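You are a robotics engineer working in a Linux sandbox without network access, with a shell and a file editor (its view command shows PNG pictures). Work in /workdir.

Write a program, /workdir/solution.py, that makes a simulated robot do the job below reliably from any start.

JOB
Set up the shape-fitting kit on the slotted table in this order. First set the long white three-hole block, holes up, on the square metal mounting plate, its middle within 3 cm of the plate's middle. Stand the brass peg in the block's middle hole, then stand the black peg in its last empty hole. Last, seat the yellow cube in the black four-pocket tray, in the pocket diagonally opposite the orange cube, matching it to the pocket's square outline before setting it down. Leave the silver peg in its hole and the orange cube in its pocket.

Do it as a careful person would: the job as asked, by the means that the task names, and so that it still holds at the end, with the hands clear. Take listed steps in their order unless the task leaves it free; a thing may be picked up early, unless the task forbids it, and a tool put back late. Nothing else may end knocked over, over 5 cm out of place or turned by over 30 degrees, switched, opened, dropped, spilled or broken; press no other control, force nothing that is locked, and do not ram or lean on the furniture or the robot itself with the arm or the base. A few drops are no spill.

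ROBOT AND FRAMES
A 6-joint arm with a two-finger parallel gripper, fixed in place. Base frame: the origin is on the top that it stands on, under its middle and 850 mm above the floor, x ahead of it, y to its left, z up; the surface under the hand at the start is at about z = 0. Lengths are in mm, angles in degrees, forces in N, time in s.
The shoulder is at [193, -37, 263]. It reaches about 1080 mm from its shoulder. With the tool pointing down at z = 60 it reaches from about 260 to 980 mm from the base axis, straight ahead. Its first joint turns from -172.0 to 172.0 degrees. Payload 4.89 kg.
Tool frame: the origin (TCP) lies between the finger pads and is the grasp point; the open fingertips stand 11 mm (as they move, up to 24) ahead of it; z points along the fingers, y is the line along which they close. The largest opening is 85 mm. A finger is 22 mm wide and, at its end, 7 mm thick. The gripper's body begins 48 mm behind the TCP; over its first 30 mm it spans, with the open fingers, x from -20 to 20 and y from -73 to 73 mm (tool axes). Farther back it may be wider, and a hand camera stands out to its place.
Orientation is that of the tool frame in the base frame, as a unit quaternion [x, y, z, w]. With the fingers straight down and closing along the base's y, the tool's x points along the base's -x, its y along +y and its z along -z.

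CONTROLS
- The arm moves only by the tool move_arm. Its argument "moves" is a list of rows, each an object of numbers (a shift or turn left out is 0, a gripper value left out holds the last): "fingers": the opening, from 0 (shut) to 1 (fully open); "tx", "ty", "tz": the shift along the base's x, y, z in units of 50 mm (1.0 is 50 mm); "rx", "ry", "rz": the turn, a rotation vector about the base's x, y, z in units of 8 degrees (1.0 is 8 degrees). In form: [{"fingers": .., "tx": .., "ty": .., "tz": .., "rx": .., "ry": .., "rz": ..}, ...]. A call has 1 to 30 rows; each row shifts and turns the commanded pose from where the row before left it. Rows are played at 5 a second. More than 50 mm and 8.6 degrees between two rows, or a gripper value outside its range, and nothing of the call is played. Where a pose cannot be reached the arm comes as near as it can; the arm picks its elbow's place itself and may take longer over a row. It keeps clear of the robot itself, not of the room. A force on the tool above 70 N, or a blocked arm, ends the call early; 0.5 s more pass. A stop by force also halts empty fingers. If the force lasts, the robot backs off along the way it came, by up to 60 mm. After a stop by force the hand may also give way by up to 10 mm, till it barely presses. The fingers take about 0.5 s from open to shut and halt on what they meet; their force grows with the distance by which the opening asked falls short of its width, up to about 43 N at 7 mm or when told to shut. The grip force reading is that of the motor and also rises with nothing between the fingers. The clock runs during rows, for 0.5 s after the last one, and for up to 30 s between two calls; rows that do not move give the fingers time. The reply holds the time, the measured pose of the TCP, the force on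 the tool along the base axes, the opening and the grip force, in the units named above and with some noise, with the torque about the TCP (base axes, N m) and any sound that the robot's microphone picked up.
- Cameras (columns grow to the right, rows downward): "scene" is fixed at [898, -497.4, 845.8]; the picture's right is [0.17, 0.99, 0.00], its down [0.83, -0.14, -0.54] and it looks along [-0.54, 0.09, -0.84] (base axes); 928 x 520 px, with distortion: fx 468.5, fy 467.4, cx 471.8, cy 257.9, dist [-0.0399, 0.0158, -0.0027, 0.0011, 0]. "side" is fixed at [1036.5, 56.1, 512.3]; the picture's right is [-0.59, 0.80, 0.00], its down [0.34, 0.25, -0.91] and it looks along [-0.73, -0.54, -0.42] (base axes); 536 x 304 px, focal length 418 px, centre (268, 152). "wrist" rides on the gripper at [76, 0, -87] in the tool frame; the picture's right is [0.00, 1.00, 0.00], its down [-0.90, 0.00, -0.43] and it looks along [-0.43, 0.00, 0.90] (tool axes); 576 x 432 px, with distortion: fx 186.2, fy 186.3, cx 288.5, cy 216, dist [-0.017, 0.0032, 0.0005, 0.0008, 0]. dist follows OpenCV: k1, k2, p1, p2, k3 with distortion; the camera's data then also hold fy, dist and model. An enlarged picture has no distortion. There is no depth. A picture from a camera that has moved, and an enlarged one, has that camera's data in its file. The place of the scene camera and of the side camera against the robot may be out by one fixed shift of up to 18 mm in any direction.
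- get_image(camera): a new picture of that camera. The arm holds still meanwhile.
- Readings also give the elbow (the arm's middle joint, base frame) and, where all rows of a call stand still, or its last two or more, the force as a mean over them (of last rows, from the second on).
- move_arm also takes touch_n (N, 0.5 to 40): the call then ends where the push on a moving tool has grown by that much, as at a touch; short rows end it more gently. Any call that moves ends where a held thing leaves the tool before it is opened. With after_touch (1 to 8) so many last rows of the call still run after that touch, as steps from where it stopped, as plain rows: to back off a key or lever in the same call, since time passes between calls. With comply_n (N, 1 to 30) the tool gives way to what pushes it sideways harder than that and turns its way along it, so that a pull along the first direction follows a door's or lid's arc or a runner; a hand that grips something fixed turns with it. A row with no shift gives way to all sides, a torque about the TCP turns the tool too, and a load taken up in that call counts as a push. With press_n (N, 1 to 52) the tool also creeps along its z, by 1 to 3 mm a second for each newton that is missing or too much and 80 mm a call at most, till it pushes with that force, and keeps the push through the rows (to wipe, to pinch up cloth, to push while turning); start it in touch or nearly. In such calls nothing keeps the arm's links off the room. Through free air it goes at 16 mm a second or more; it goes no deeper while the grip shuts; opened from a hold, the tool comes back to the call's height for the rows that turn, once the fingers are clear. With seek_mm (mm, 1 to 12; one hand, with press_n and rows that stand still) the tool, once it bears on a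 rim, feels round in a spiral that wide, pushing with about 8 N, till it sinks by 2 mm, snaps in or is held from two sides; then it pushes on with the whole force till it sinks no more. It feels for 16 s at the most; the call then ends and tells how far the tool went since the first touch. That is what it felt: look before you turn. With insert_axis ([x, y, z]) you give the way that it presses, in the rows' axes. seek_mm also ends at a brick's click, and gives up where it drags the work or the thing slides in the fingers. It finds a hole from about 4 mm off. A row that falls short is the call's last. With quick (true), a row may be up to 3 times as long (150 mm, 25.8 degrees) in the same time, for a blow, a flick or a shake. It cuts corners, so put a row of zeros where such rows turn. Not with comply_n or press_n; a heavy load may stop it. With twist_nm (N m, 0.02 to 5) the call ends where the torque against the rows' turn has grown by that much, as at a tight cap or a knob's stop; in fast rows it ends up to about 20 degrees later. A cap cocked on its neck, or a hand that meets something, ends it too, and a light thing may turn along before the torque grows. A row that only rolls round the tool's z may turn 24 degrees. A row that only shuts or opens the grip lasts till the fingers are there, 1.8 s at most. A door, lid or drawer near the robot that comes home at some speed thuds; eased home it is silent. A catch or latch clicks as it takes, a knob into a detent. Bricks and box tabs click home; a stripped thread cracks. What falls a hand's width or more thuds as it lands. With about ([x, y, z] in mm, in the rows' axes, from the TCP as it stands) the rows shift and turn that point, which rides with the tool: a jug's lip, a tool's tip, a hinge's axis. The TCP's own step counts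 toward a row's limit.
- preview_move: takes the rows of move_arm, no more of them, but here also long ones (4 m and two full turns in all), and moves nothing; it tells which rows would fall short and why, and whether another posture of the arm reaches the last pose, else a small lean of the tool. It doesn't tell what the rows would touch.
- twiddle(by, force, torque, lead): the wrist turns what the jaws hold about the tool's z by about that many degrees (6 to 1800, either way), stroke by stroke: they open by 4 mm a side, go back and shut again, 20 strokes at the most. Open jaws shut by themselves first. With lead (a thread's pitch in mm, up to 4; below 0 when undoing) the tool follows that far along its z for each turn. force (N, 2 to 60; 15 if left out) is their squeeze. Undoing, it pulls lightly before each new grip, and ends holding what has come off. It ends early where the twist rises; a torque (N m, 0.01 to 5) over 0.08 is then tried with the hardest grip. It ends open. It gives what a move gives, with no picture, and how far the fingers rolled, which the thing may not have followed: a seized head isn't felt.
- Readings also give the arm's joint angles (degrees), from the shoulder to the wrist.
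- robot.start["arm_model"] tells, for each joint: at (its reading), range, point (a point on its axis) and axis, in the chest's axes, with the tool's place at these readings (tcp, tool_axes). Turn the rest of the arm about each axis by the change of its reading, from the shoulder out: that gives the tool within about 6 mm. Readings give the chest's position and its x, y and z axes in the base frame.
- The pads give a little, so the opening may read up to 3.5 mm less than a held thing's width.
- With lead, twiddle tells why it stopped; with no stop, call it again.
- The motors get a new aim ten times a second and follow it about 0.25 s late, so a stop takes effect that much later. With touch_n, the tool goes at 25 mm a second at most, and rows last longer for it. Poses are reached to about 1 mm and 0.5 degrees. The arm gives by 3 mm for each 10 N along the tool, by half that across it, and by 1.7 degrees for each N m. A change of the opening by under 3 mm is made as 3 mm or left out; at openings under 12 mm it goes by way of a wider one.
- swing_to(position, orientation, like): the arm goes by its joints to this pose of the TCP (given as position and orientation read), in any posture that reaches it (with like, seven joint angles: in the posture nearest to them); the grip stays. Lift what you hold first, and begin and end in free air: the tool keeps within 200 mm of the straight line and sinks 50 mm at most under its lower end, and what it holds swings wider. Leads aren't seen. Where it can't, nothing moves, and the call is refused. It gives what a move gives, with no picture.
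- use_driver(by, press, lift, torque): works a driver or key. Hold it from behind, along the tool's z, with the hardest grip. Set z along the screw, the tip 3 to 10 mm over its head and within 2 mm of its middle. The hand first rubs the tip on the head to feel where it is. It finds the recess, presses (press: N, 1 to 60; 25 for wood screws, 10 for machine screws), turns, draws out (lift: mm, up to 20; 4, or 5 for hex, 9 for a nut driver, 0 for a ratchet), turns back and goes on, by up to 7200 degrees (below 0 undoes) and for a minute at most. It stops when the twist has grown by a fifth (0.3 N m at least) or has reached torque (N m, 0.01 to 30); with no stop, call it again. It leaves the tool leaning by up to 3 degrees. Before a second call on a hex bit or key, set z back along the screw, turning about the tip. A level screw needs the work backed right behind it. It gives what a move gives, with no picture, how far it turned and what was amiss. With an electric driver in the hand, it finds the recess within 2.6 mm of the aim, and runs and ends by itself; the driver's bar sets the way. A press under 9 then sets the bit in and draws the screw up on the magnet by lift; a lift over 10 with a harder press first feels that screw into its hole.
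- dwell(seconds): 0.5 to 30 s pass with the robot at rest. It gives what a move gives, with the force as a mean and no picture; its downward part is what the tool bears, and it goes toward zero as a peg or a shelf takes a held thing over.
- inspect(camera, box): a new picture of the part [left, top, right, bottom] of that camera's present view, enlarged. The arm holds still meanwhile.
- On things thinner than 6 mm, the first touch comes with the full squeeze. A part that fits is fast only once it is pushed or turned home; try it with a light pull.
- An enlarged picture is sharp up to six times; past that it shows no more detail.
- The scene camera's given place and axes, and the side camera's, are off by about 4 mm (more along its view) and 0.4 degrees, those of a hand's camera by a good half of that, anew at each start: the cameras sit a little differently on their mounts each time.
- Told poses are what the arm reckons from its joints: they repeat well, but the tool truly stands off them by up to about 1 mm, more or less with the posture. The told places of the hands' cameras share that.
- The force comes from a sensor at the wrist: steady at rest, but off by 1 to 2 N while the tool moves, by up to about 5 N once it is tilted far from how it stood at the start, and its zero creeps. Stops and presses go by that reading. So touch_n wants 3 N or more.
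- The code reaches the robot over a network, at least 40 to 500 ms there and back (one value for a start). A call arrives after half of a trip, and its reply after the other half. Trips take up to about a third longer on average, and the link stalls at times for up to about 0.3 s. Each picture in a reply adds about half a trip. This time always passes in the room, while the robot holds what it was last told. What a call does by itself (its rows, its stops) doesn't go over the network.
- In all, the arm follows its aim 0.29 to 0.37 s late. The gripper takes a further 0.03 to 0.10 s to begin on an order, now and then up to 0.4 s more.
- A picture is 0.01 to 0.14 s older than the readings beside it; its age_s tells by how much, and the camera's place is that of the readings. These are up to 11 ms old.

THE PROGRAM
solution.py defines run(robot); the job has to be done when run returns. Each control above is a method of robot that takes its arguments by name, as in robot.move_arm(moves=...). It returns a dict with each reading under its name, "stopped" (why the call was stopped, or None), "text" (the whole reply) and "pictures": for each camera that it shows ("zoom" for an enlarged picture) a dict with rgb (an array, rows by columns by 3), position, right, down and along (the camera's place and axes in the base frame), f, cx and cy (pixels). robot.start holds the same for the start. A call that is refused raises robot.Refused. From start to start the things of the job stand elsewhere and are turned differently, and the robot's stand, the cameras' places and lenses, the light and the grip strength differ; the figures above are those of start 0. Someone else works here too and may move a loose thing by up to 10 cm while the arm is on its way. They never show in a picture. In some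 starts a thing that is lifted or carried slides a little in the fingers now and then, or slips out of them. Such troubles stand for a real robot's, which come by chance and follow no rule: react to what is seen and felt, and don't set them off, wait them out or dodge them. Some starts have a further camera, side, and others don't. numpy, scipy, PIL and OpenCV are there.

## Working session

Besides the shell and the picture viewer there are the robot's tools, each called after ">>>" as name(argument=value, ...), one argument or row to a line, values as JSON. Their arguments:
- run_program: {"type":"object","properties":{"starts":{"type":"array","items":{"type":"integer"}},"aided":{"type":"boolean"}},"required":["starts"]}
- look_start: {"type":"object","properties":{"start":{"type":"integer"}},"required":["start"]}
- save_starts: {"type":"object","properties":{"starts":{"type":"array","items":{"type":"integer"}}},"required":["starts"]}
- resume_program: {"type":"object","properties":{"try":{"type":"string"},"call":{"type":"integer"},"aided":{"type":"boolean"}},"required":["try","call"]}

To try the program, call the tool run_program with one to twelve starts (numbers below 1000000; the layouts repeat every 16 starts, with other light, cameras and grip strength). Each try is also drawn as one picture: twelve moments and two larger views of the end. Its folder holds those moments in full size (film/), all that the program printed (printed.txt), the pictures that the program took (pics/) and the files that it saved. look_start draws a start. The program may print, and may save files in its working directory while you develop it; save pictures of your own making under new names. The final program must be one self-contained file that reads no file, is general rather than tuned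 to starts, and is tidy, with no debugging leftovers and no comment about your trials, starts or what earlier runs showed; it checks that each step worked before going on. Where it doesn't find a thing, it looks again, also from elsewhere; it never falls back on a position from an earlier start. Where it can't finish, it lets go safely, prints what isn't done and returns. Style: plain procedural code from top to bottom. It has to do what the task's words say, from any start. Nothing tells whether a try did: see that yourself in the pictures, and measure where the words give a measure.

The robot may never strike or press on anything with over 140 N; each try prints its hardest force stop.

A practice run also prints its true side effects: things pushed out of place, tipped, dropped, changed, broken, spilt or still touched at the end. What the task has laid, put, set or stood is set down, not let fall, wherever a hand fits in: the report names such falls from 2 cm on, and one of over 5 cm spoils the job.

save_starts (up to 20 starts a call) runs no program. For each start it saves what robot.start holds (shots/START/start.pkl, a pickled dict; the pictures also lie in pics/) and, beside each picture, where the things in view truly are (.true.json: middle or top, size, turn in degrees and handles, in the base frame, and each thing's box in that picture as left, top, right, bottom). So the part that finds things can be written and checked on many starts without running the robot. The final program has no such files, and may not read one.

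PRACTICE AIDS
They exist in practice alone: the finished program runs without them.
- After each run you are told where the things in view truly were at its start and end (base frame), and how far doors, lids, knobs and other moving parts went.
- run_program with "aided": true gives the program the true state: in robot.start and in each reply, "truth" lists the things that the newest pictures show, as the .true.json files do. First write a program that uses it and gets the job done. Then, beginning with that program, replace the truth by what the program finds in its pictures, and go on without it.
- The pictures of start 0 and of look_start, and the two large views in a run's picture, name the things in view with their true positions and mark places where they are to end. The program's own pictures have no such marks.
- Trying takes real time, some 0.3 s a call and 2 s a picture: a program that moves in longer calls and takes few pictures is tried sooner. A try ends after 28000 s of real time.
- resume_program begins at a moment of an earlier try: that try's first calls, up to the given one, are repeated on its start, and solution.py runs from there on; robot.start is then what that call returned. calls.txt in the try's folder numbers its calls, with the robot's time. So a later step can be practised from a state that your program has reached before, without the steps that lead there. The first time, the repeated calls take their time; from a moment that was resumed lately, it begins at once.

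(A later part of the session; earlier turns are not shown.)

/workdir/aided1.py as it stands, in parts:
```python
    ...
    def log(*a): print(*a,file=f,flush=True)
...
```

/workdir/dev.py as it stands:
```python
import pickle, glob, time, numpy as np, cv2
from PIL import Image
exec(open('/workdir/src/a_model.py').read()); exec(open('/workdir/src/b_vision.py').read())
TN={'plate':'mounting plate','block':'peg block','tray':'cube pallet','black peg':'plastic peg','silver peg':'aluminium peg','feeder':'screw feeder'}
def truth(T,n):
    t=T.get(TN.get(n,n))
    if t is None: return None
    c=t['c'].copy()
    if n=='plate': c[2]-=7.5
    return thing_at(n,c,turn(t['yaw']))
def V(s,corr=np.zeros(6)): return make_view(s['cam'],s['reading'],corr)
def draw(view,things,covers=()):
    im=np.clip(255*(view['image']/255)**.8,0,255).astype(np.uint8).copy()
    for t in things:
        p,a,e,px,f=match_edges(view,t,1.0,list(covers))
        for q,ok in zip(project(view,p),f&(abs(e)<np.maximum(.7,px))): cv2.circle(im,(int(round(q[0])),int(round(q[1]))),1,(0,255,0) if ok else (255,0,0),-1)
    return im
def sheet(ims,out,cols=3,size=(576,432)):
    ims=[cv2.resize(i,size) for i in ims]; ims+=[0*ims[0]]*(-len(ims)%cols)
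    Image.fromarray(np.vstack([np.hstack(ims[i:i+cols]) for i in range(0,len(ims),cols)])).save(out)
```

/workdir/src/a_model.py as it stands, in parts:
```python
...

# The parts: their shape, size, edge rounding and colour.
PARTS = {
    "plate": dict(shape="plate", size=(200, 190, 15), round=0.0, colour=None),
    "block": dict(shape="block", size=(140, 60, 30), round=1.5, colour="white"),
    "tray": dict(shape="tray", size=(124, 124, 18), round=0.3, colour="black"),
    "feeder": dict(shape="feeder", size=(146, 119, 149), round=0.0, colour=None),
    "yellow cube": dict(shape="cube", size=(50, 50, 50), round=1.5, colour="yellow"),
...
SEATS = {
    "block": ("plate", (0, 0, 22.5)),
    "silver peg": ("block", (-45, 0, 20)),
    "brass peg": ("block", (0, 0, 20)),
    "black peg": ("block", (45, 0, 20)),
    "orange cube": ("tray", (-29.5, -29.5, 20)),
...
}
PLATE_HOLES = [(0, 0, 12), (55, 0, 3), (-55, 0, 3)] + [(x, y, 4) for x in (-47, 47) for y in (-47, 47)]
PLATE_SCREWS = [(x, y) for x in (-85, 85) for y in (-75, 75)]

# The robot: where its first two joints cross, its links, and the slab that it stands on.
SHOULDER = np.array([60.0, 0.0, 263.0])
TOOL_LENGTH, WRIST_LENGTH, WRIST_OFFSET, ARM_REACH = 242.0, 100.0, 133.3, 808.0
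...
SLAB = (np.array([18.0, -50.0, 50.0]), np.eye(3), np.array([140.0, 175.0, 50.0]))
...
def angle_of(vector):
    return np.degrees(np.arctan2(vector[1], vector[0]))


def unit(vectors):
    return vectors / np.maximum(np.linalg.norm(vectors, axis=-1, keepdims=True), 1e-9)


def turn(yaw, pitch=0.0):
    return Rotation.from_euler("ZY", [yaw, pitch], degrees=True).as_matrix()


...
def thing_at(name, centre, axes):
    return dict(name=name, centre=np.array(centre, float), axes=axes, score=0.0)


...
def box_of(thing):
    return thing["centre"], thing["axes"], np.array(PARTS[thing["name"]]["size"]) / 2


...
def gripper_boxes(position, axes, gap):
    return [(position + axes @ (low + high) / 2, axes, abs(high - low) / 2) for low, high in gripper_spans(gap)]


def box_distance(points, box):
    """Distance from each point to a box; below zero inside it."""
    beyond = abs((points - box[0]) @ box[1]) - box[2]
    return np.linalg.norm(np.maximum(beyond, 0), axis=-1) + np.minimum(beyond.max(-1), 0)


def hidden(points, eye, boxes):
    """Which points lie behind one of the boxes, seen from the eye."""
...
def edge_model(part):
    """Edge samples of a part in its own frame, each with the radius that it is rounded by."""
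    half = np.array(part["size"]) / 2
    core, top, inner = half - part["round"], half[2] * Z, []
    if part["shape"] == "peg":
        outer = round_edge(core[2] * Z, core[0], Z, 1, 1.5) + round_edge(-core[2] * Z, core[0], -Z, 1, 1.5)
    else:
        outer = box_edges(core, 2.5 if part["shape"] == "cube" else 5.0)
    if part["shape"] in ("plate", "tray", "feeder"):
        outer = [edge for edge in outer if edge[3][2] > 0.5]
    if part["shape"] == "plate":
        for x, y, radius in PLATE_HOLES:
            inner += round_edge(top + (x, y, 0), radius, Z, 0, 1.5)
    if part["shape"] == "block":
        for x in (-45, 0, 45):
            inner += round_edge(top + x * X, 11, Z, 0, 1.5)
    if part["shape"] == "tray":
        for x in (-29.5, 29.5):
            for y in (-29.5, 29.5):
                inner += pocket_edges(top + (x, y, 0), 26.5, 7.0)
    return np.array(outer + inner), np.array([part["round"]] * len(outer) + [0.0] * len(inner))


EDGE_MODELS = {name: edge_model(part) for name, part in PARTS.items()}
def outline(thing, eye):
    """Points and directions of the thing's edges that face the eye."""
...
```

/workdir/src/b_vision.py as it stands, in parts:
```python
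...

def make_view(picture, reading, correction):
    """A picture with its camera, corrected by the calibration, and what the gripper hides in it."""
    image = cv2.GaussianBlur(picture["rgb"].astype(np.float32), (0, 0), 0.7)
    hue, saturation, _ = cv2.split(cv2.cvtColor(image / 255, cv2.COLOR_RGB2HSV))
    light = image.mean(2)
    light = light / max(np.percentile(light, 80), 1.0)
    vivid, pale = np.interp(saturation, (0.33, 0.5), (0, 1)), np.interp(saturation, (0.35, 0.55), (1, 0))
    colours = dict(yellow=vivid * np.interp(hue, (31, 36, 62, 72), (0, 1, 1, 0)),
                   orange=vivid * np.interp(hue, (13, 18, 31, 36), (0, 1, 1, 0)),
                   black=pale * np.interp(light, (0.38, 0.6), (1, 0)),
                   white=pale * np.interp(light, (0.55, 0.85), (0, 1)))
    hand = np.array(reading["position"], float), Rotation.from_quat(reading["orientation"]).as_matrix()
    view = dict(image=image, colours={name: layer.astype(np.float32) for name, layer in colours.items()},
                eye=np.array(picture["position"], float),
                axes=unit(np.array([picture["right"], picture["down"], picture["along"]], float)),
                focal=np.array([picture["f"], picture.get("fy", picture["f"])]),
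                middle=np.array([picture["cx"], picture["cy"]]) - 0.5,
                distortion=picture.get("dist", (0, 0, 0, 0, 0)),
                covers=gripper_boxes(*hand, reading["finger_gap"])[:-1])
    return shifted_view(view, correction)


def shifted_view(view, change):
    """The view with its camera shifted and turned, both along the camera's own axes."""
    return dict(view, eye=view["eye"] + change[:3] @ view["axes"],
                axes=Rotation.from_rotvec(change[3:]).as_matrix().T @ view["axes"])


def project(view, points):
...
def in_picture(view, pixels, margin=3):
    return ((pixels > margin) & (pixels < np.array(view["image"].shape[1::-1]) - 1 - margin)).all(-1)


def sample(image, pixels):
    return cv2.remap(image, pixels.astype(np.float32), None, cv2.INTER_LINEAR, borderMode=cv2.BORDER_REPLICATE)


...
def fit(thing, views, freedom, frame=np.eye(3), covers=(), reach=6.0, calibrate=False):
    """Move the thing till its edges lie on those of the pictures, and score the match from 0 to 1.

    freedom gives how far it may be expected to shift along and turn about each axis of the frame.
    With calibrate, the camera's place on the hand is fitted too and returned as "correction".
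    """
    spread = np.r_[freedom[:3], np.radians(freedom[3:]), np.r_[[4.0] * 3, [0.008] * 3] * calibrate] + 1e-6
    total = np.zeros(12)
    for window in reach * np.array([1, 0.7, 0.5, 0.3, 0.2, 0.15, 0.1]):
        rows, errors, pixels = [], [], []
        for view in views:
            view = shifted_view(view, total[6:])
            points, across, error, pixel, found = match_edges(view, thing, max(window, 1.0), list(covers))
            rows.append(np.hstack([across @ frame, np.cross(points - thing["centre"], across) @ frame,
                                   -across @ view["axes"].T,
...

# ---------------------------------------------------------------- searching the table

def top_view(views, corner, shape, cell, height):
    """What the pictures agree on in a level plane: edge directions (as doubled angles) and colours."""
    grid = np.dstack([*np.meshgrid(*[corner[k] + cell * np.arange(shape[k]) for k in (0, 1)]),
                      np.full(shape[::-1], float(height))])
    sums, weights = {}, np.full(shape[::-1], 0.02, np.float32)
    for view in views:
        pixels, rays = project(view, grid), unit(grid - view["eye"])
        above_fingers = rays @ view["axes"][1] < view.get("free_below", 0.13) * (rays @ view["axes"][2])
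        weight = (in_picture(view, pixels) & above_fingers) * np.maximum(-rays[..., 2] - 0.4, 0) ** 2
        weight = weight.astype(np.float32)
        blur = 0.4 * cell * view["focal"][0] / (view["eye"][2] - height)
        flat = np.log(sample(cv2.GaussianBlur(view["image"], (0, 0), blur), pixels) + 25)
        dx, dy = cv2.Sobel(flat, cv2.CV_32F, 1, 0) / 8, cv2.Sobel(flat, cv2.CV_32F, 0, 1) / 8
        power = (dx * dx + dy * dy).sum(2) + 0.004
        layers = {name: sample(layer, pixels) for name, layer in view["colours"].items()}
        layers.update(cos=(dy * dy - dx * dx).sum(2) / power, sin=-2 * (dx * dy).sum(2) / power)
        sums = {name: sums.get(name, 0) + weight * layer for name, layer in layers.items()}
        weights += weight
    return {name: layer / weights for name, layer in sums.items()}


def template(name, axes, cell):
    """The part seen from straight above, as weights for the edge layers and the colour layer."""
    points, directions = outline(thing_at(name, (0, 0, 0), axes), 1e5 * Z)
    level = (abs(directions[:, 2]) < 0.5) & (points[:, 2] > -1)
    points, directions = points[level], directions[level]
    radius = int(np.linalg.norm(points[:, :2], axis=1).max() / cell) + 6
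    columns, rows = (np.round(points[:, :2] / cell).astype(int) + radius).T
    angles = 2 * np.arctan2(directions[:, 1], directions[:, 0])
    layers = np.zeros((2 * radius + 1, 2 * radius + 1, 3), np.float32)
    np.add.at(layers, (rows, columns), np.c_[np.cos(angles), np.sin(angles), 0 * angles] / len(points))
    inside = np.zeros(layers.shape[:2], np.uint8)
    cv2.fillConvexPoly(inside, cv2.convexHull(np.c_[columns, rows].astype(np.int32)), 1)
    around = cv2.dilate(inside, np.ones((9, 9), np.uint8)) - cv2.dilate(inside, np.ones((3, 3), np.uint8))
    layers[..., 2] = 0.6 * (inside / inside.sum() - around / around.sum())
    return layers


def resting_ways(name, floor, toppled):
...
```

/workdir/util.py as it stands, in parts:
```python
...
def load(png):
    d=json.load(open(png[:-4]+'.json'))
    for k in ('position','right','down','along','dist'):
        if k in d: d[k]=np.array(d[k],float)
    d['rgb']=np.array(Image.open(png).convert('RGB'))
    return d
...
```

View /workdir/pics/a.png

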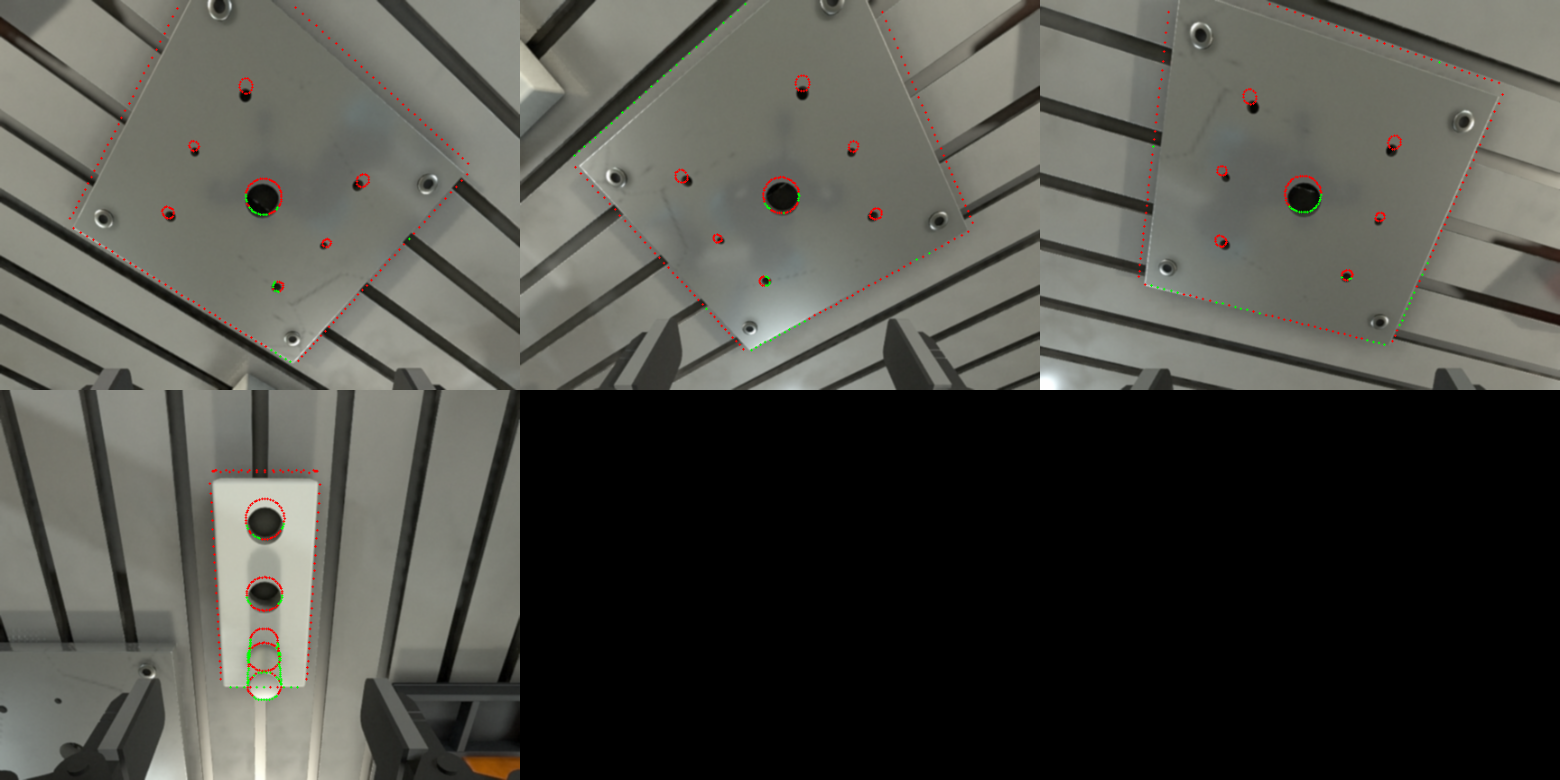

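```bash
cd /workdir && python - <<'E'
import re
a=open('src/a_model.py').read()
a=a.replace('''PLATE_HOLES = [(0, 0, 12), (55, 0, 3), (-55, 0, 3)] + [(x, y, 4) for x in (-47, 47) for y in (-47, 47)]''',
'''PLATE_HOLES = [(0, 0, 11.8), (55, 0, 2.8), (-55, 0, 2.8)] + [(x, y, 3.8) for x in (-47, 47) for y in (-47, 47)]''')
a=a.replace('''# The parts: their shape, size, edge rounding and colour.''','''# The parts: shape, size, edge rounding, colour, and how deep their holes or pockets are.''')
a=a.replace('''size=(200, 190, 15), round=0.0, colour=None)''','''size=(200, 190, 15), round=0.0, colour=None, depth=0)''')
a=a.replace('''round=1.5, colour="white")''','''round=1.5, colour="white", depth=25)''')
a=a.replace('''round=0.3, colour="black")''','''round=0.3, colour="black", depth=14)''')
a=a.replace('size=(146, 119, 149)','size=(152, 119, 149)')
open('src/a_model.py','w').write(a)
b=open('src/b_vision.py').read()
b=b.replace('''def make_view(picture, reading, correction):
    """A picture with its camera, corrected by the calibration, and what the gripper hides in it."""''','''def make_view(picture, correction, covers):
    """A picture with its colour layers, its calibrated camera and the boxes that are in its way."""''')
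b=b.replace('''    hand = np.array(reading["position"], float), Rotation.from_quat(reading["orientation"]).as_matrix()
''','')
b=b.replace('''                distortion=picture.get("dist", (0, 0, 0, 0, 0)),
                covers=gripper_boxes(*hand, reading["finger_gap"])[:-1])''','''                distortion=picture.get("dist", (0, 0, 0, 0, 0)), covers=covers)''')
b=b.replace('np.r_[[4.0] * 3, [0.008] * 3] * calibrate','np.r_[4, 4, 8, [0.008] * 3] * calibrate')
b=b[:b.index('# ---------------------------------------------------------------- searching the table')]
b+='''# ---------------------------------------------------------------- searching the table

def level_grid(corner, shape, cell, height):
    columns, rows = np.meshgrid(*[corner[k] + cell * (np.arange(shape[k]) + 0.5) for k in (0, 1)])
    return np.dstack([columns, rows, np.full(rows.shape, float(height))])


def top_view(views, corner, shape, height, colour):
    """What the pictures agree on in a level plane: edge directions (as doubled angles) and a colour."""
    coarse = level_grid(corner, shape // 4, 4 * CELL, height)
    sums = np.zeros((*shape[::-1], 4), np.float32)
    for view in views:
        pixels = project(view, coarse)
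        weight = in_picture(view, pixels) * np.maximum(unit(view["eye"] - coarse)[..., 2] - 0.55, 0) ** 2
        weight[weight > 0] *= ~hidden(coarse[weight > 0], view["eye"], view["covers"])
        weight = cv2.erode(weight.astype(np.float32), np.ones((3, 3), np.uint8))
        left, top, width, depth = cv2.boundingRect((weight > 0).astype(np.uint8))
        if min(width, depth) < 2:
            continue
        pixels, weight = [cv2.resize(layer[top:top + depth, left:left + width], None, fx=4, fy=4)
                          for layer in (pixels, weight)]
        blur = 0.4 * CELL * view["focal"][0] / max(view["eye"][2] - height, 100)
        flat = np.log(sample(cv2.GaussianBlur(view["image"], (0, 0), blur), pixels) + 25)
        dx, dy = cv2.Sobel(flat, cv2.CV_32F, 1, 0) / 8, cv2.Sobel(flat, cv2.CV_32F, 0, 1) / 8
        power = (dx * dx + dy * dy).sum(2) + 0.004
        tint = sample(view["colours"][colour], pixels) if colour else 0 * power
        layers = np.dstack([(dy * dy - dx * dx).sum(2) / power, -2 * (dx * dy).sum(2) / power, tint, 1 + 0 * tint])
        sums[4 * top:4 * (top + depth), 4 * left:4 * (left + width)] += layers * weight[..., None]
    return sums[..., :3] / (sums[..., 3:] + 0.02)


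def template(name, axes):
    """The part seen from straight above, as weights for the edge layers and the colour layer."""
    points, directions = outline(thing_at(name, (0, 0, 0), axes), 1e5 * Z)
    level = (abs(directions[:, 2]) < 0.5) & (points[:, 2] > -1)
    points, directions = points[level], directions[level]
    radius = int(np.linalg.norm(points[:, :2], axis=1).max() / CELL) + 6
    columns, rows = (np.round(points[:, :2] / CELL).astype(int) + radius).T
    angles = 2 * np.arctan2(directions[:, 1], directions[:, 0])
    layers = np.zeros((2 * radius + 1, 2 * radius + 1, 3), np.float32)
    np.add.at(layers, (rows, columns), np.c_[np.cos(angles), np.sin(angles), 0 * angles] / len(points))
    inside = np.zeros(layers.shape[:2], np.uint8)
    cv2.fillConvexPoly(inside, cv2.convexHull(np.c_[columns, rows].astype(np.int32)), 1)
    around = cv2.dilate(inside, np.ones((9, 9), np.uint8)) - cv2.dilate(inside, np.ones((3, 3), np.uint8))
    layers[..., 2] = 0.6 * (inside / inside.sum() - around / around.sum())
    return layers


def search(name, views, middle, span, floor=0.0, lying=False, tries=4, covers=()):
    """Places within span of the middle where the pictures show the part on that floor, the best first."""
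    part = PARTS[name]
    height, length = part["size"][0 if lying else 2], max(part["size"])
    period, step = (180, 10) if lying else dict(peg=(1, 1), cube=(90, 10), tray=(90, 5)).get(part["shape"], (180, 4))
    turns = [turn(yaw, 90 * lying) for yaw in range(0, period, step)]
    shape = np.full(2, 4 * int((2 * span + length + 40) / (4 * CELL)))
    corner = middle[:2] - CELL * shape / 2
    layers = top_view(views, corner, shape, floor + (height / 2 if lying else height), part["colour"])
    scores = np.array([sum(cv2.filter2D(layers[..., k], -1, weights[..., k], borderType=cv2.BORDER_CONSTANT)
                           for k in range(3 if part["colour"] else 2))
                       for weights in (template(name, axes) for axes in turns)])
    best, places, found = scores.max(0), level_grid(corner, shape, CELL, floor + height / 2), []
    best[abs(places - middle)[..., :2].max(-1) > span] = -1
    for box in covers:
        best[box_distance(places - (height / 2 - 5) * Z, box) < 0] = -1
    for _ in range(tries):
        row, column = np.unravel_index(best.argmax(), best.shape)
        guess = thing_at(name, places[row, column], turns[scores[:, row, column].argmax()])
        near = sorted([view for view in views if faces(view, guess["centre"])],
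                      key=lambda view: np.linalg.norm(view["eye"] - guess["centre"]))[:4]
        if near and best[row, column] > 0.1:
            guess = fit(guess, near, (8, 8, 0, 0, 0, 8), covers=covers)
            found.append(dict(guess, merit=guess["score"] + 0.5 * best[row, column]))
        best[np.linalg.norm(places - places[row, column], axis=-1) < max(25, 0.4 * length)] = -1
    return sorted(found, key=lambda thing: -thing["merit"])


def faces(view, point):
    return in_picture(view, project(view, point)) and not hidden(point[None], view["eye"], view["covers"])[0]


'''
open('src/b_vision.py','w').write(b)
a=open('src/a_model.py').read()
a=a.replace('''
# The robot: where''','''CELL = 2.5  # the grain of the maps that the table is searched in

# The robot: where''')
open('src/a_model.py','w').write(a)
d=open('dev.py').read()
d=d.replace("def V(s,corr=np.zeros(6)): return make_view(s['cam'],s['reading'],corr)","""def HAND(s): return np.array(s['reading']['position'],float),Rotation.from_quat(s['reading']['orientation']).as_matrix()
def V(s,corr=np.zeros(6)): return make_view(s['cam'],corr,gripper_boxes(*HAND(s),s['reading']['finger_gap'])[:-1])
def calib(views,t):
    best=None
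    for back in (0,-6,6,-12,12):
        c0=np.r_[0,0,back,0,0,0.]
        f=fit(t,[shifted_view(v,c0) for v in views],(8,8,0,0,0,5),reach=8,calibrate=True); f['correction']=f['correction']+c0
        if best is None or f['score']>best['score']: best=f
    return best""")
open('dev.py','w').write(d)
E
cat > t1.py <<'E'
from dev import *
import sys
for d in sorted(glob.glob('runs/00[56]*/shots.pkl'))[int(sys.argv[1])::2]:
    S=pickle.load(open(d,'rb')); SV=[s for s in S if s['tag']=='survey']; T=SV[-1]['truth']; views=[V(s) for s in SV]
    E=np.array([v['eye'] for v in views]); mid=E.mean(0); t0=time.time(); out=d.split('/')[1][9:].ljust(3); covers=[SLAB]
    for n in ['plate','feeder','block','tray','yellow cube','brass peg','black peg']:
        f=search(n,views,mid,850,covers=covers,tries=10 if n=='black peg' else 4); t=truth(T,n)
        e=np.linalg.norm(f[0]['centre']-t['centre']) if t else -1
        out+='|%s e%.0f %.2f/%.2f (%.2f)'%(n[:5],e,f[0]['score'],f[0]['merit'],f[1]['merit'] if len(f)>1 else 0)
        covers.append(box_of(f[0]))
        if n=='plate' and out[:3].strip() not in ('2','4','6','12','9'):
            c=calib([V(s) for s in S if s['tag']=='plate'],f[0]); views=[shifted_view(v,c['correction']) for v in views]; out+=' cal %.2f z%.0f'%(c['score'],c['correction'][2])
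    f=search('spare cube',views,mid,850,covers=covers,tries=10)
    C=np.array([t['c'] for n,t in T.items() if n.endswith('cube') or 'cube ' in n and 'pallet' not in n])
    out+=' spare '+' '.join('%.2f%s'%(g['merit'],'T' if np.linalg.norm(C-g['centre'],axis=1).min()<8 else 'f') for g in f[:7])
    print(out,'%.0fs'%(time.time()-t0),flush=True)
E
export OMP_NUM_THREADS=1; (python t1.py 0 > o0.txt 2>&1 &  python t1.py 1 > o1.txt 2>&1; wait); cat o0.txt o1.txt
```

```text
0  |plate e3 0.55/0.77 (0.46) cal 0.91 z-4|feede e19 0.76/1.10 (0.50)|block e0 0.87/1.44 (0.50)|tray e0 0.70/1.10 (0.80)|yello e1 0.82/1.33 (0.36)|brass e1 0.55/1.02 (0.33)|black e1 0.78/1.09 (0.52) spare 1.14T 1.02T 0.99f 0.60f 0.54f 0.48f 0.44f 61s
1  |plate e4 0.74/1.01 (0.40) cal 0.91 z-1|feede e19 0.78/1.15 (0.59)|block e1 0.84/1.36 (0.55)|tray e1 0.72/1.14 (0.82)|yello e2 0.80/1.33 (0.37)|brass e2 0.68/1.15 (0.22)|black e1 0.79/1.13 (0.53) spare 1.14T 1.04T 1.01f 0.58f 0.57f 0.53f 0.52f 71s
11 |plate e3 0.57/0.79 (0.45) cal 0.90 z-5|feede e19 0.76/1.10 (0.70)|block e0 0.85/1.42 (0.53)|tray e1 0.61/1.02 (0.77)|yello e1 0.82/1.23 (0.35)|brass e1 0.61/1.09 (0.27)|black e1 0.78/1.18 (0.50) spare 1.13T 1.00T 0.61f 0.59f 0.57f 0.55f 0.49f 76s
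13 |plate e3 0.72/0.99 (0.42) cal 0.93 z-4|feede e19 0.73/1.07 (0.72)|block e0 0.63/1.14 (0.49)|tray e0 0.53/0.95 (0.65)|yello e0 0.69/1.17 (0.37)|brass e1 0.61/1.13 (0.33)|black e1 0.66/1.06 (0.49) spare 1.17T 1.13T 1.00f 0.54f 0.51f 0.50f 0.44f 86s
4  |plate e4 0.76/1.07 (0.46)|feede e802 0.30/0.49 (0.45)|block e3 0.81/1.35 (0.40)|tray e2 0.50/0.91 (0.71)|yello e2 0.75/1.34 (0.37)|brass e4 0.61/1.01 (0.23)|black e4 0.81/1.16 (0.46) spare 1.15T 1.11T 0.59f 0.51f 0.48f 0.48f 0.39f 76s
6  |plate e3 0.72/0.94 (0.42)|feede e17 0.52/0.75 (0.58)|block e4 0.79/1.27 (0.48)|tray e3 0.65/1.09 (0.76)|yello e3 0.66/1.20 (0.39)|brass e4 0.60/1.06 (0.28)|black e3 0.72/1.15 (0.33) spare 1.19T 1.12T 0.52f 0.47f 0.41f 0.40f 0.36f 89s
8  |plate e1 0.86/1.12 (0.40) cal 0.92 z-3|feede e19 0.78/1.11 (0.77)|block e1 0.77/1.28 (0.46)|tray e0 0.56/1.00 (0.70)|yello e1 0.73/1.29 (0.36)|brass e2 0.56/1.04 (0.22)|black e0 0.70/1.04 (0.51) spare 1.15T 1.02T 1.01f 0.64f 0.53f 0.45f 0.44f 68s
3  |plate e2 0.79/1.08 (0.45) cal 0.89 z-2|feede e20 0.61/0.94 (0.61)|block e2 0.81/1.34 (0.43)|tray e1 0.63/1.07 (0.83)|yello e2 0.71/1.01 (0.36)|brass e2 0.68/1.16 (0.23)|black e2 0.82/1.18 (0.40) spare 1.15T 1.06T 1.03f 0.91T 0.54f 0.49f 0.48f 62s
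10 |plate e2 0.67/0.93 (0.44) cal 0.87 z0|feede e688 0.45/0.62 (0.61)|block e1 0.81/1.24 (0.44)|tray e2 0.61/1.04 (0.71)|yello e0 0.72/1.28 (0.38)|brass e1 0.65/1.05 (0.23)|black e1 0.73/0.92 (0.42) spare 1.25T 1.11T 0.50f 0.49f 0.49f 0.46f 0.46f 69s
12 |plate e1 0.82/1.15 (0.49)|feede e808 0.33/0.57 (0.51)|block e2 0.75/1.17 (0.45)|tray e3 0.52/0.94 (0.71)|yello e1 0.84/1.39 (0.52)|brass e2 0.59/0.97 (0.26)|black e2 0.69/1.08 (0.54) spare 1.24T 1.05T 0.62f 0.52f 0.50f 0.46f 0.45f 77s
2  |plate e5 0.76/1.02 (0.41)|feede e18 0.61/0.89 (0.78)|block e4 0.73/1.24 (0.40)|tray e4 0.61/1.07 (0.76)|yello e4 0.80/1.36 (0.39)|brass e4 0.57/1.00 (0.37)|black e4 0.73/1.00 (0.54) spare 1.23T 0.75f 0.65f 0.62f 0.62f 0.51f 0.44f 87s
5  |plate e5 0.69/0.92 (0.44) cal 0.88 z-1|feede e18 0.78/1.10 (0.51)|block e1 0.82/1.29 (0.45)|tray e5 0.52/0.93 (0.78)|yello e1 0.83/1.32 (0.34)|brass e1 0.59/1.02 (0.35)|black e0 0.75/1.02 (0.47) spare 1.07T 0.98T 0.57f 0.57f 0.53f 0.51f 0.47f 77s
7  |plate e0 0.36/0.54 (0.41) cal 0.33 z3|feede e25 0.38/0.70 (0.63)|block e5 0.41/0.70 (0.40)|tray e5 0.31/0.64 (0.48)|yello e569 0.00/0.26 (0.26)|brass e7 0.26/0.49 (0.18)|black e6 0.34/0.57 (0.48) spare 0.67f 0.65T 0.56f 0.55f 0.49f 0.47f 0.46f 87s
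9  |plate e0 0.70/0.89 (0.42)|feede e18 0.53/0.81 (0.68)|block e1 0.74/1.23 (0.45)|tray e1 0.48/0.91 (0.70)|yello e1 0.76/1.24 (0.38)|brass e2 0.64/1.08 (0.22)|black e1 0.71/1.04 (0.37) spare 1.22T 1.00T 0.53f 0.52f 0.48f 0.47f 0.45f 69s
```

```bash
cd /workdir && cat > t3.py <<'E'
from dev import *
S=pickle.load(open('runs/006_start7/shots.pkl','rb'))
P=[s for s in S if s['tag']=='plate']; t=truth(P[-1]['truth'],'plate'); print(t, P[-1]['truth']['mounting plate'])
views=[V(s) for s in P]
for back in (0,-6,-9,-12,-15):
  for dy in (-4,0,4):
    c0=np.r_[0,dy,back,0,0,0.]
    f=fit(t,[shifted_view(v,c0) for v in views],(8,8,0,0,0,5),reach=8,calibrate=True); c=f['correction']+c0
    print(back,dy,round(f['score'],2),c[:3].round(1),np.degrees(c[3:]).round(2),(f['centre']-t['centre']).round(1))
SV=[V(s) for s in S if s['tag']=='survey']; E=np.array([v['eye'] for v in SV])
f=search('plate',SV,E.mean(0),850,covers=[SLAB]); print(f[0]['centre'],angle_of(f[0]['axes'][:,0]))
E
OMP_NUM_THREADS=1 python t3.py
```

```text
{'name': 'plate', 'centre': array([ 215. , -551. ,    7.5]), 'axes': array([[ 2.22044605e-16, -1.00000000e+00,  0.00000000e+00],
       [ 1.00000000e+00,  2.22044605e-16,  0.00000000e+00],
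       [ 0.00000000e+00,  0.00000000e+00,  1.00000000e+00]]), 'score': 0.0} {'name': 'mounting plate', 'top': [215.0, -551.0, 15.0], 'size': [150.0, 140.0], 'yaw': 90.0, 'c': array([ 215., -551.,   15.])}
0 -4 0.91 [-0.2 -0.8 -8.6] [0.05 0.06 0.03] [ 0. -1. -0.]
0 0 0.47 [-0.9  3.8 -6.5] [ 0.41 -0.08 -0.02] [ 3.6 -0.4 -0. ]
0 4 0.47 [-0.6  4.  -6.5] [ 0.44 -0.12 -0.05] [ 3.6 -0.3 -0. ]
-6 -4 0.91 [-0.2 -0.9 -8.6] [0.05 0.06 0.03] [ 0. -1. -0.]
-6 0 0.91 [-0.2 -0.8 -8.6] [0.07 0.06 0.03] [ 0. -1. -0.]
-6 4 0.48 [ 2.3  1.3 -7.3] [-0.19 -0.47 -0.23] [3.3 0.8 0. ]
-9 -4 0.91 [-0.2 -0.9 -8.6] [0.05 0.06 0.03] [ 0. -1. -0.]
-9 0 0.91 [-0.2 -0.8 -8.6] [0.07 0.06 0.03] [ 0. -1.  0.]
-9 4 0.46 [ 1.2  3.9 -6.8] [ 0.38 -0.44 -0.22] [ 3.6 -0.3  0. ]
-12 -4 0.91 [-0.2 -0.9 -8.6] [0.05 0.06 0.03] [ 0. -1. -0.]
-12 0 0.91 [-0.2 -0.8 -8.6] [0.07 0.07 0.03] [ 0. -1.  0.]
-12 4 0.91 [-0.2 -0.7 -8.6] [0.08 0.06 0.03] [ 0. -1.  0.]
-15 -4 0.91 [-0.2 -0.9 -8.6] [0.05 0.06 0.03] [ 0. -1. -0.]
-15 0 0.91 [-0.2 -0.8 -8.6] [0.07 0.06 0.03] [ 0. -1.  0.]
-15 4 0.91 [-0.2 -0.7 -8.6] [0.08 0.06 0.03] [ 0. -1.  0.]
[ 215.22325649 -550.6244259     7.5       ] -0.28011149037392913
```

```bash
cd /workdir && sed -i 's/    for back in (0,-6,6,-12,12):/    for back,a in [(b,a) for b in (0,-7,7) for a in (0,90)]:/; s/f=fit(t,\[shifted_view(v,c0)/f=fit(dict(t,axes=t["axes"]@turn(a)),[shifted_view(v,c0)/' dev.py && cat > t5.py <<'E'
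from dev import *
import sys
NM={'peg block':'block','brass peg':'brass peg','plastic peg':'black peg','yellow cube':'yellow cube'}
ALL=['block','tray','silver peg','brass peg','black peg','yellow cube','orange cube']
for d in ['005_start0','005_start3','006_start1','006_start5','006_start7','006_start8','006_start10','006_start11','006_start13'][int(sys.argv[1])::2]:
    S=pickle.load(open(f'runs/{d}/shots.pkl','rb')); P=[s for s in S if s['tag']=='plate']
    c=calib([V(s) for s in P],truth(P[-1]['truth'],'plate'))['correction']; print(d,c[:3].round(1)); seen=set()
    for s in S:
        nm,_,kind=s['tag'].rpartition(' ')
        if nm not in NM or kind not in('low','at','near','done') or s['tag'] in seen: continue
        seen.add(s['tag']); n=NM[nm]; T=s['truth']; v=V(s,c); t=truth(T,n); R=HAND(s)[1]
        if T[nm]['tilt']>5: continue
        cov=lambda *skip:[box_of(truth(T,m)) for m in ALL if m not in skip and truth(T,m)]
        g=dict(t,centre=t['centre']+[1.5,-1.5,0])
        if kind=='near':
            f=fit(g,[v],(3,.7,3,0,4,1),R,cov(n),reach=4); h=truth(T,SEATS[n][0]); fh=fit(dict(h,centre=h['centre']+[2,1,0]),[v],(5,5,0,0,0,5),covers=cov(SEATS[n][0]))
            print(' NEAR %.2f'%f['score'],((f['centre']-t['centre'])@R).round(1),'lean %.1f'%np.degrees(np.arccos(min(1,f['axes'][2,2]))),'hold %.2f'%fh['score'],((fh['centre']-h['centre'])@R).round(1)[:2],end=' ')
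        else:
            f=fit(g,[v],(5,5,0,0,0,5),covers=cov(n)); w=fit(dict(t,centre=t['centre']+[18,14,0]),[v],(5,5,0,0,0,5),covers=cov(n))
            print((n[:6].ljust(6) if kind=='low' else '')+' %s %.2f(%.2f) e%.1f'%(kind,f['score'],w['score'],np.linalg.norm(f['centre']-t['centre'])),end='\n' if kind=='done' else '')
    print()
E
export OMP_NUM_THREADS=1; (python t5.py 0 > o0.txt 2>&1 &  python t5.py 1 > o1.txt 2>&1; wait); cat o0.txt o1.txt
```

```text
005_start0 [-0.8 -0.2 -4.5]
block  low 0.98(0.14) e0.7 at 0.97(0.20) e1.0 NEAR 0.97 [-0.5 -0.5 -0.3] lean 1.1 hold 0.96 [-1.  -0.7]  done 0.99(0.16) e0.8
brass  low 0.92(0.00) e0.8 at 0.96(0.00) e0.8 NEAR 0.97 [-1.8 -0.6  2.3] lean 1.0 hold 1.00 [-0.3 -0.8]  done 0.87(0.00) e0.7
black  low 1.00(0.00) e0.5 at 0.99(0.00) e0.6 NEAR 0.97 [-2.3 -0.7  2.4] lean 1.6 hold 0.55 [-0.5 -1. ]  done 0.88(0.00) e0.8
yellow low 1.00(0.13) e0.2 at 0.99(0.20) e0.3 NEAR 1.00 [ 0.3 -1.  -0.8] lean 1.0 hold 0.86 [0.2 0.4]  done 1.00(0.14) e1.1

006_start1 [ 1.2  1.5 -1.9]
block  low 0.95(0.16) e1.3 at 0.87(0.15) e2.2 NEAR 0.98 [-1.1 -1.  -1.3] lean 0.5 hold 0.54 [-1.6 -0.6]  done 1.00(0.16) e1.5
brass  low 0.95(0.00) e1.2 at 0.99(0.00) e1.4 NEAR 1.00 [-2.  -1.3  0.4] lean 1.9 hold 0.99 [-1.4 -0.9]  done 0.93(0.00) e1.4
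black  low 1.00(0.00) e1.2 at 0.99(0.00) e1.8 NEAR 0.98 [-2.7 -1.4  1.2] lean 2.0 hold 0.85 [-1.4 -0.9]  done 0.97(0.00) e1.6
yellow low 0.88(0.08) e0.6 at 0.76(0.24) e0.2 NEAR 0.99 [-0.7 -0.7 -1.7] lean 0.9 hold 0.84 [-1.3  0.8]  done 0.95(0.17) e1.3

006_start7 [-0.2 -0.8 -8.6]
block  low 0.99(0.18) e0.5 at 0.99(0.21) e0.5 NEAR 0.96 [-0.5  0.3  0.8] lean 2.4 hold 0.82 [-1.4 -0.4]  done 1.00(0.18) e0.3
brass  low 0.96(0.00) e0.5 at 0.98(0.00) e0.6black  low 1.00(0.10) e0.3 at 0.99(0.40) e0.7 NEAR 1.00 [-1.9  0.3  2. ] lean 1.1 hold 0.76 [-1.   0.6]  done 0.88(0.00) e0.1
yellow low 0.97(0.14) e1.3 at 0.93(0.22) e1.7 NEAR 0.95 [-0.4  0.6 -0.7] lean 2.8 hold 0.60 [-0.1 -0. ]  done 1.00(0.07) e0.8

006_start10 [ 1.1 -1.2  0.1]
block  low 1.00(0.29) e0.8 at 1.00(0.34) e0.9 NEAR 0.92 [ 1.1  0.2 -0.5] lean 0.4 hold 0.78 [0.3 0.7]  done 1.00(0.30) e1.5
brass  low 0.95(0.15) e1.3 at 0.98(0.13) e1.3 NEAR 0.95 [-0.3 -0.5  0.6] lean 0.4 hold 1.00 [-0.6 -1.2]  done 0.88(0.00) e1.6
black  low 0.99(0.06) e1.1 at 1.00(0.06) e1.3 NEAR 0.97 [-1.  -0.3  0.9] lean 1.2 hold 0.83 [-0.9 -0.5]  done 0.90(0.00) e1.2
yellow low 1.00(0.07) e0.5 at 0.98(0.04) e0.4 NEAR 1.00 [ 1.1 -0.2 -1.2] lean 0.4 hold 0.95 [ 0.8 -0.6]  done 0.82(0.17) e2.0

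006_start13 [-4.4  2.2 -3.6]
block  low 0.90(0.15) e1.9 at 0.86(0.15) e3.0 NEAR 0.91 [-0.4 -1.1 -1.7] lean 4.2 hold 0.39 [-1.5 -1.4]  done 0.94(0.11) e1.0
brass  low 0.97(0.00) e1.3 at 0.95(0.00) e2.0 NEAR 0.92 [-2.1 -1.1  2. ] lean 2.0 hold 0.99 [-1.1 -0.8]  done 0.95(0.00) e0.8
black  low 0.99(0.05) e1.3 at 0.97(0.14) e1.8yellow low 0.86(0.17) e2.3 at 0.72(0.15) e2.0 NEAR 0.96 [-0.7 -1.  -1.5] lean 1.1 hold 0.81 [-1.   1.7]  done 0.88(0.06) e1.8

005_start3 [-0.5  0.5 -1.9]
block  low 0.99(0.07) e1.4 at 0.99(0.05) e1.4 NEAR 0.96 [0.6 1.1 0.1] lean 0.0 hold 0.91 [-0.1  0.7]  done 0.98(0.09) e0.6
brass  low 0.94(0.00) e1.0 at 0.96(0.00) e1.3
006_start5 [-1.  -2.1 -0.6]
block  low 0.92(0.21) e0.8 at 0.89(0.19) e0.8 NEAR 0.95 [0.4 0.2 0.2] lean 0.6 hold 0.88 [-0.2 -0.1]  done 0.95(0.16) e0.6
brass  low 0.95(0.00) e0.9 at 0.98(0.00) e0.7 NEAR 0.97 [-0.3 -0.4  0.7] lean 1.0 hold 0.99 [0.5 0.2]  done 0.82(0.00) e1.0
black  low 0.98(0.18) e0.7 at 0.95(0.26) e0.6yellow low 1.00(0.15) e0.3 at 0.95(0.20) e0.4 NEAR 0.96 [ 1.5  0.2 -0.7] lean 0.6 hold 0.89 [ 1.2 -0.2]  done 0.98(0.22) e0.4

006_start8 [ 0.8  1.6 -2.6]
block  low 0.99(0.16) e1.3 at 1.00(0.19) e1.6 NEAR 0.96 [-1.1 -0.1 -1.5] lean 0.5 hold 0.56 [-0.7 -0.8]  done 0.99(0.14) e1.8
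brass  low 0.96(0.00) e1.6 at 0.96(0.00) e1.7 NEAR 0.97 [-1.7 -0.4 -1.4] lean 1.1 hold 1.00 [-1.9 -0.2]  done 0.93(0.00) e1.6
black  low 0.97(0.26) e1.6 at 0.97(0.08) e2.2 NEAR 0.95 [-2.7 -0.7  1.3] lean 2.1 hold 0.75 [-2.   0.1]  done 0.90(0.00) e0.9
yellow low 0.71(0.09) e2.3 at 0.78(0.13) e1.4 NEAR 0.98 [-0.8 -0.8 -2.3] lean 1.0 hold 0.66 [3.3 0.7]  done 0.86(0.12) e2.0

006_start11 [ 1.5 -2.5 -4.8]
block  low 0.98(0.18) e0.8 at 0.96(0.16) e0.8 NEAR 0.94 [ 1.  -0.5  0.2] lean 0.2 hold 0.82 [-0.1  0.1]  done 0.99(0.16) e0.9
brass  low 0.98(0.00) e1.0 at 0.97(0.00) e0.7 NEAR 1.00 [-0.2 -0.5  1.2] lean 1.7 hold 0.99 [ 0.7 -0.6]  done 0.98(0.00) e0.2
black  low 0.97(0.00) e0.8 at 0.98(0.32) e0.9 NEAR 0.94 [-1.  -0.6  1.7] lean 1.9 hold 0.77 [ 0.7 -0.3]  done 0.88(0.00) e1.3
yellow low 0.99(0.10) e1.4 at 1.00(0.30) e1.3 NEAR 0.99 [ 1.5 -0.2 -1.3] lean 0.8 hold 0.45 [ 1.6 -0.2]  done 1.00(0.18) e0.9
```

```bash
cd /workdir && cat > t6.py <<'E'
from dev import *
import collections
NM={'peg block':'block','brass peg':'brass peg','plastic peg':'black peg','yellow cube':'yellow cube'}
ALL=['block','tray','silver peg','brass peg','black peg','yellow cube','orange cube']
D=[]
for d in ['005_start0','005_start3','006_start1','006_start5','006_start7','006_start8','006_start10','006_start11','006_start13']:
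    S=pickle.load(open(f'runs/{d}/shots.pkl','rb')); P=[s for s in S if s['tag']=='plate']
    c=calib([V(s) for s in P],truth(P[-1]['truth'],'plate'))['correction']
    for s in S:
        if s['tag'].rpartition(' ')[2] in('low','at','near','done','over','high','held') or s['tag'].startswith(('lying','search')): D.append(dict(s,corr=c,run=d))
pickle.dump(D,open('close.pkl','wb'))
ims=[]
for s in D:
    if s['tag'] in('yellow cube near','brass peg near','plastic peg near') and s['run'][9:] in('0','8','11'):
        ims.append(np.clip(255*(s['cam']['rgb']/255)**.6,0,255).astype(np.uint8))
sheet(ims,'pics/a.png',3,(520,390))
E
OMP_NUM_THREADS=1 python t6.py
```

```text
(no output)
```

View /workdir/pics/a.png

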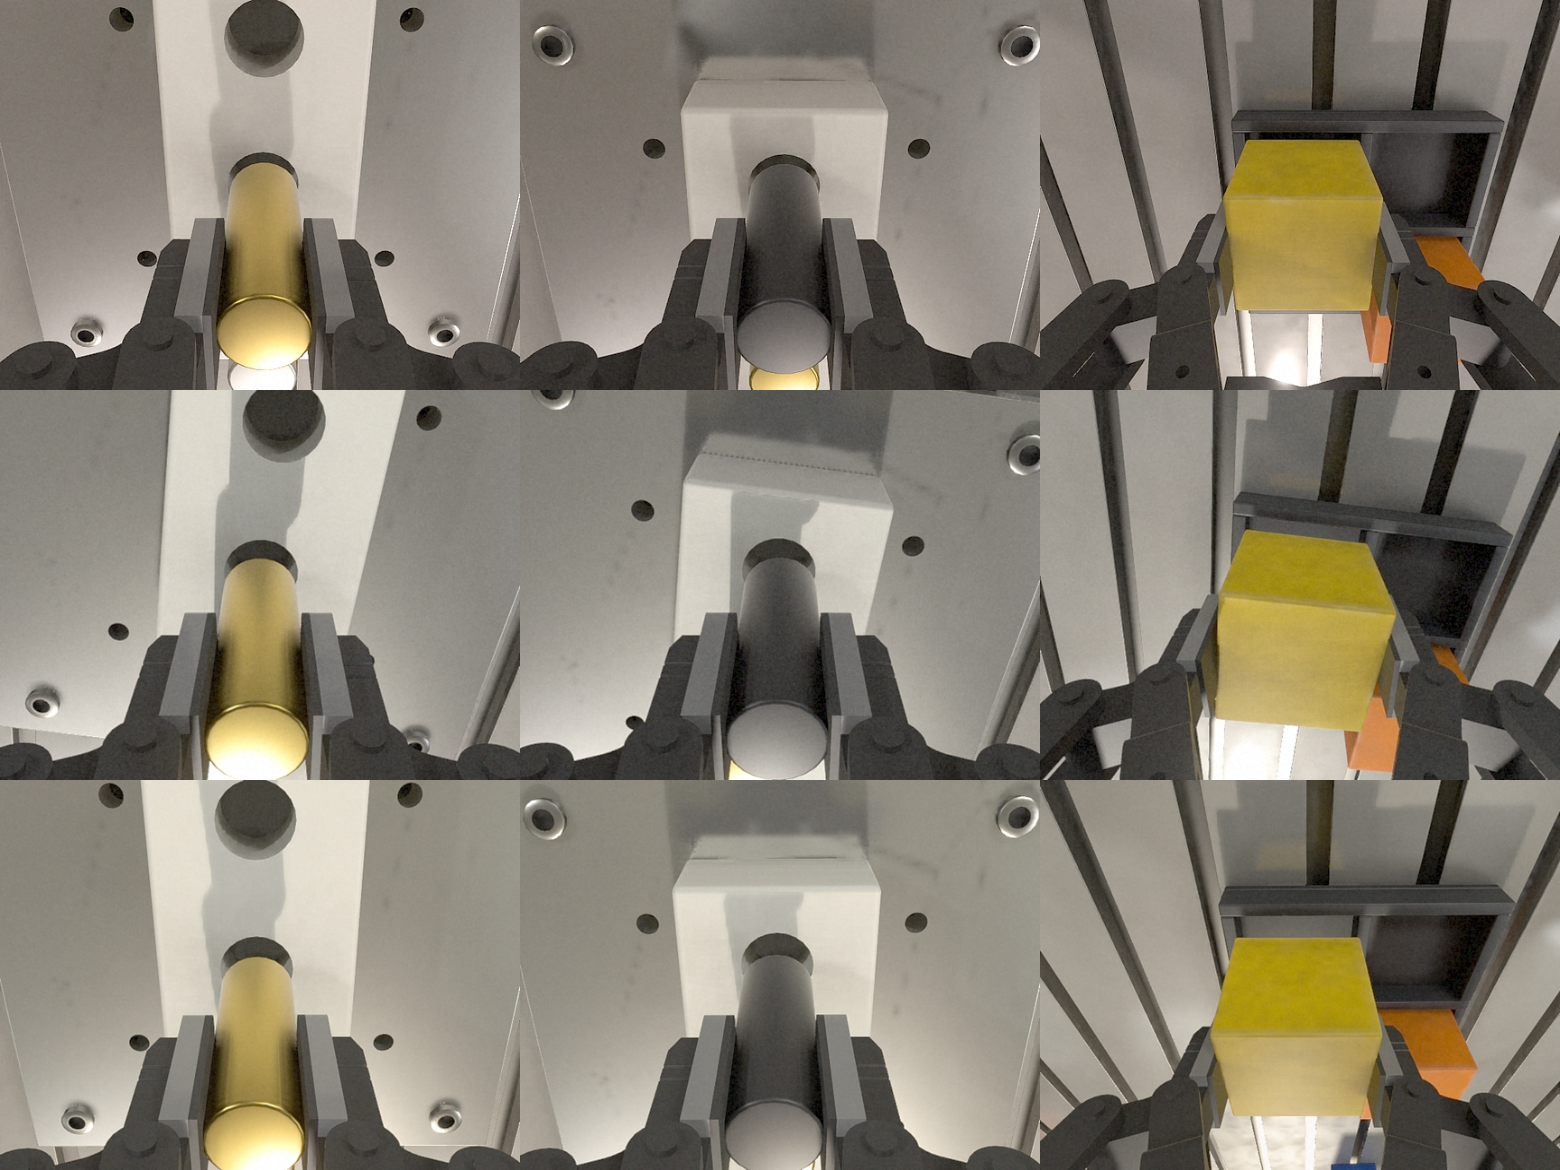

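```bash
cd /workdir && sed -i 's/if part\["shape"\] in ("plate", "tray", "feeder"):/if part["shape"] in ("plate", "feeder"):/' src/a_model.py && cat > t7.py <<'E'
from dev import *
import sys
NM={'peg block':'block','brass peg':'brass peg','plastic peg':'black peg','yellow cube':'yellow cube'}
ALL=['block','tray','silver peg','brass peg','black peg','yellow cube','orange cube']
D=pickle.load(open('close.pkl','rb'))
def ev(n,kinds,free,frame=True):
    out=[]
    for s in D:
        nm,_,kind=s['tag'].rpartition(' ')
        if kind not in kinds or nm not in NM: continue
        m=NM[nm] if n not in ('tray','holder') else SEATS[NM[nm]][0]
        if (n=='holder' and m!='block') or (n!='holder' and m!=n): continue
        T=s['truth']
        if T[nm]['tilt']>5: continue
        v=s.setdefault('v',None) or V(s,s['corr']); s['v']=v; t=truth(T,m); R=HAND(s)[1]
        cov=[box_of(truth(T,k)) for k in ALL if k!=m and truth(T,k)]
        f=fit(dict(t,centre=t['centre']+[1,-1,0]),[v],free,R,cov,reach=4)
        out.append(np.r_[(f['centre']-t['centre'])@R,np.degrees(Rotation.from_matrix(f['axes']@t['axes'].T).as_rotvec()@R)[1:],f['score']])
    out=np.array(out); return 'n%d mean %s sd %s min %.2f'%(len(out),out.mean(0).round(2),out.std(0).round(2)[:5],out[:,5].min())
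def setp(n,**k): PARTS[n].update(k); EDGE_MODELS[n]=edge_model(PARTS[n])
print('block z-free',ev('holder',('near',),(3,3,3,0,0,3)))
print('block z-fix',ev('holder',('near',),(3,3,0,0,0,3)))
for n in ('brass peg','black peg'):
  for r in (.8,1.4,2):
    setp(n,round=r); print(n,r,ev(n,('near',),(3,1,3,0,4,0)))
for r in (0.5,1,1.5):
    setp('yellow cube',round=r); print('cube',r,ev('yellow cube',('near',),(3,1,3,0,4,1)))
for sz in (123,124,125):
    setp('tray',size=(sz,sz,18)); print('tray',sz,ev('tray',('near',),(3,3,3,0,0,3)));print('   fix',ev('tray',('near',),(3,3,0,0,0,3)))
E
OMP_NUM_THREADS=1 python t7.py
```

```text
block z-free n13 mean [-0.69 -0.47 -0.06 -0.   -0.17  0.89] sd [0.74 0.5  0.63 0.   0.25] min 0.58
block z-fix n13 mean [-0.71 -0.46  0.   -0.   -0.18  0.88] sd [0.87 0.49 0.   0.   0.26] min 0.57
brass peg 0.8 n7 mean [-1.01 -0.76  0.51  1.2  -0.    0.96] sd [0.73 0.35 1.02 0.46 0.  ] min 0.92
brass peg 1.4 n7 mean [-0.81 -0.76  0.38  1.37 -0.    0.96] sd [0.76 0.36 0.77 0.52 0.  ] min 0.89
brass peg 2 n7 mean [-0.69 -0.77  0.3   1.67 -0.    0.97] sd [0.66 0.36 0.91 0.54 0.  ] min 0.91
black peg 0.8 n6 mean [-1.76 -0.64  1.37  1.51 -0.    0.95] sd [0.67 0.51 0.41 0.58 0.  ] min 0.93
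black peg 1.4 n6 mean [-1.63 -0.68  1.24  1.88 -0.    0.96] sd [0.56 0.52 0.86 0.22 0.  ] min 0.94
black peg 2 n6 mean [-1.3  -0.69  0.9   1.99 -0.    0.97] sd [0.61 0.53 1.02 0.36 0.  ] min 0.93
cube 0.5 n8 mean [-0.49 -0.5  -0.22  0.14  0.08  0.99] sd [0.94 0.59 0.51 1.33 0.26] min 0.98
cube 1 n8 mean [-0.12 -0.5  -0.76  0.13  0.08  0.98] sd [0.94 0.59 0.52 1.31 0.26] min 0.97
cube 1.5 n8 mean [ 0.26 -0.49 -1.3   0.13  0.07  0.98] sd [0.94 0.59 0.53 1.26 0.26] min 0.96
tray 123 n8 mean [ 0.64 -0.54 -1.45 -0.   -0.02  0.83] sd [0.8  0.37 1.13 0.   0.13] min 0.47
   fix n8 mean [ 0.16  0.51  0.1  -0.    0.01  0.78] sd [1.04 0.68 0.2  0.   0.11] min 0.43
tray 124 n8 mean [-0.05 -0.17 -0.3  -0.    0.    0.79] sd [0.79 0.52 1.09 0.   0.14] min 0.42
   fix n8 mean [-0.15  0.11  0.1  -0.    0.04  0.79] sd [1.02 0.42 0.2  0.   0.15] min 0.42
tray 125 n8 mean [-0.81  0.    0.67 -0.   -0.01  0.74] sd [0.77 0.57 1.4  0.   0.16] min 0.37
   fix n8 mean [-0.68  0.31  0.1  -0.   -0.1   0.68] sd [1.03 0.53 0.2  0.   0.25] min 0.43
```

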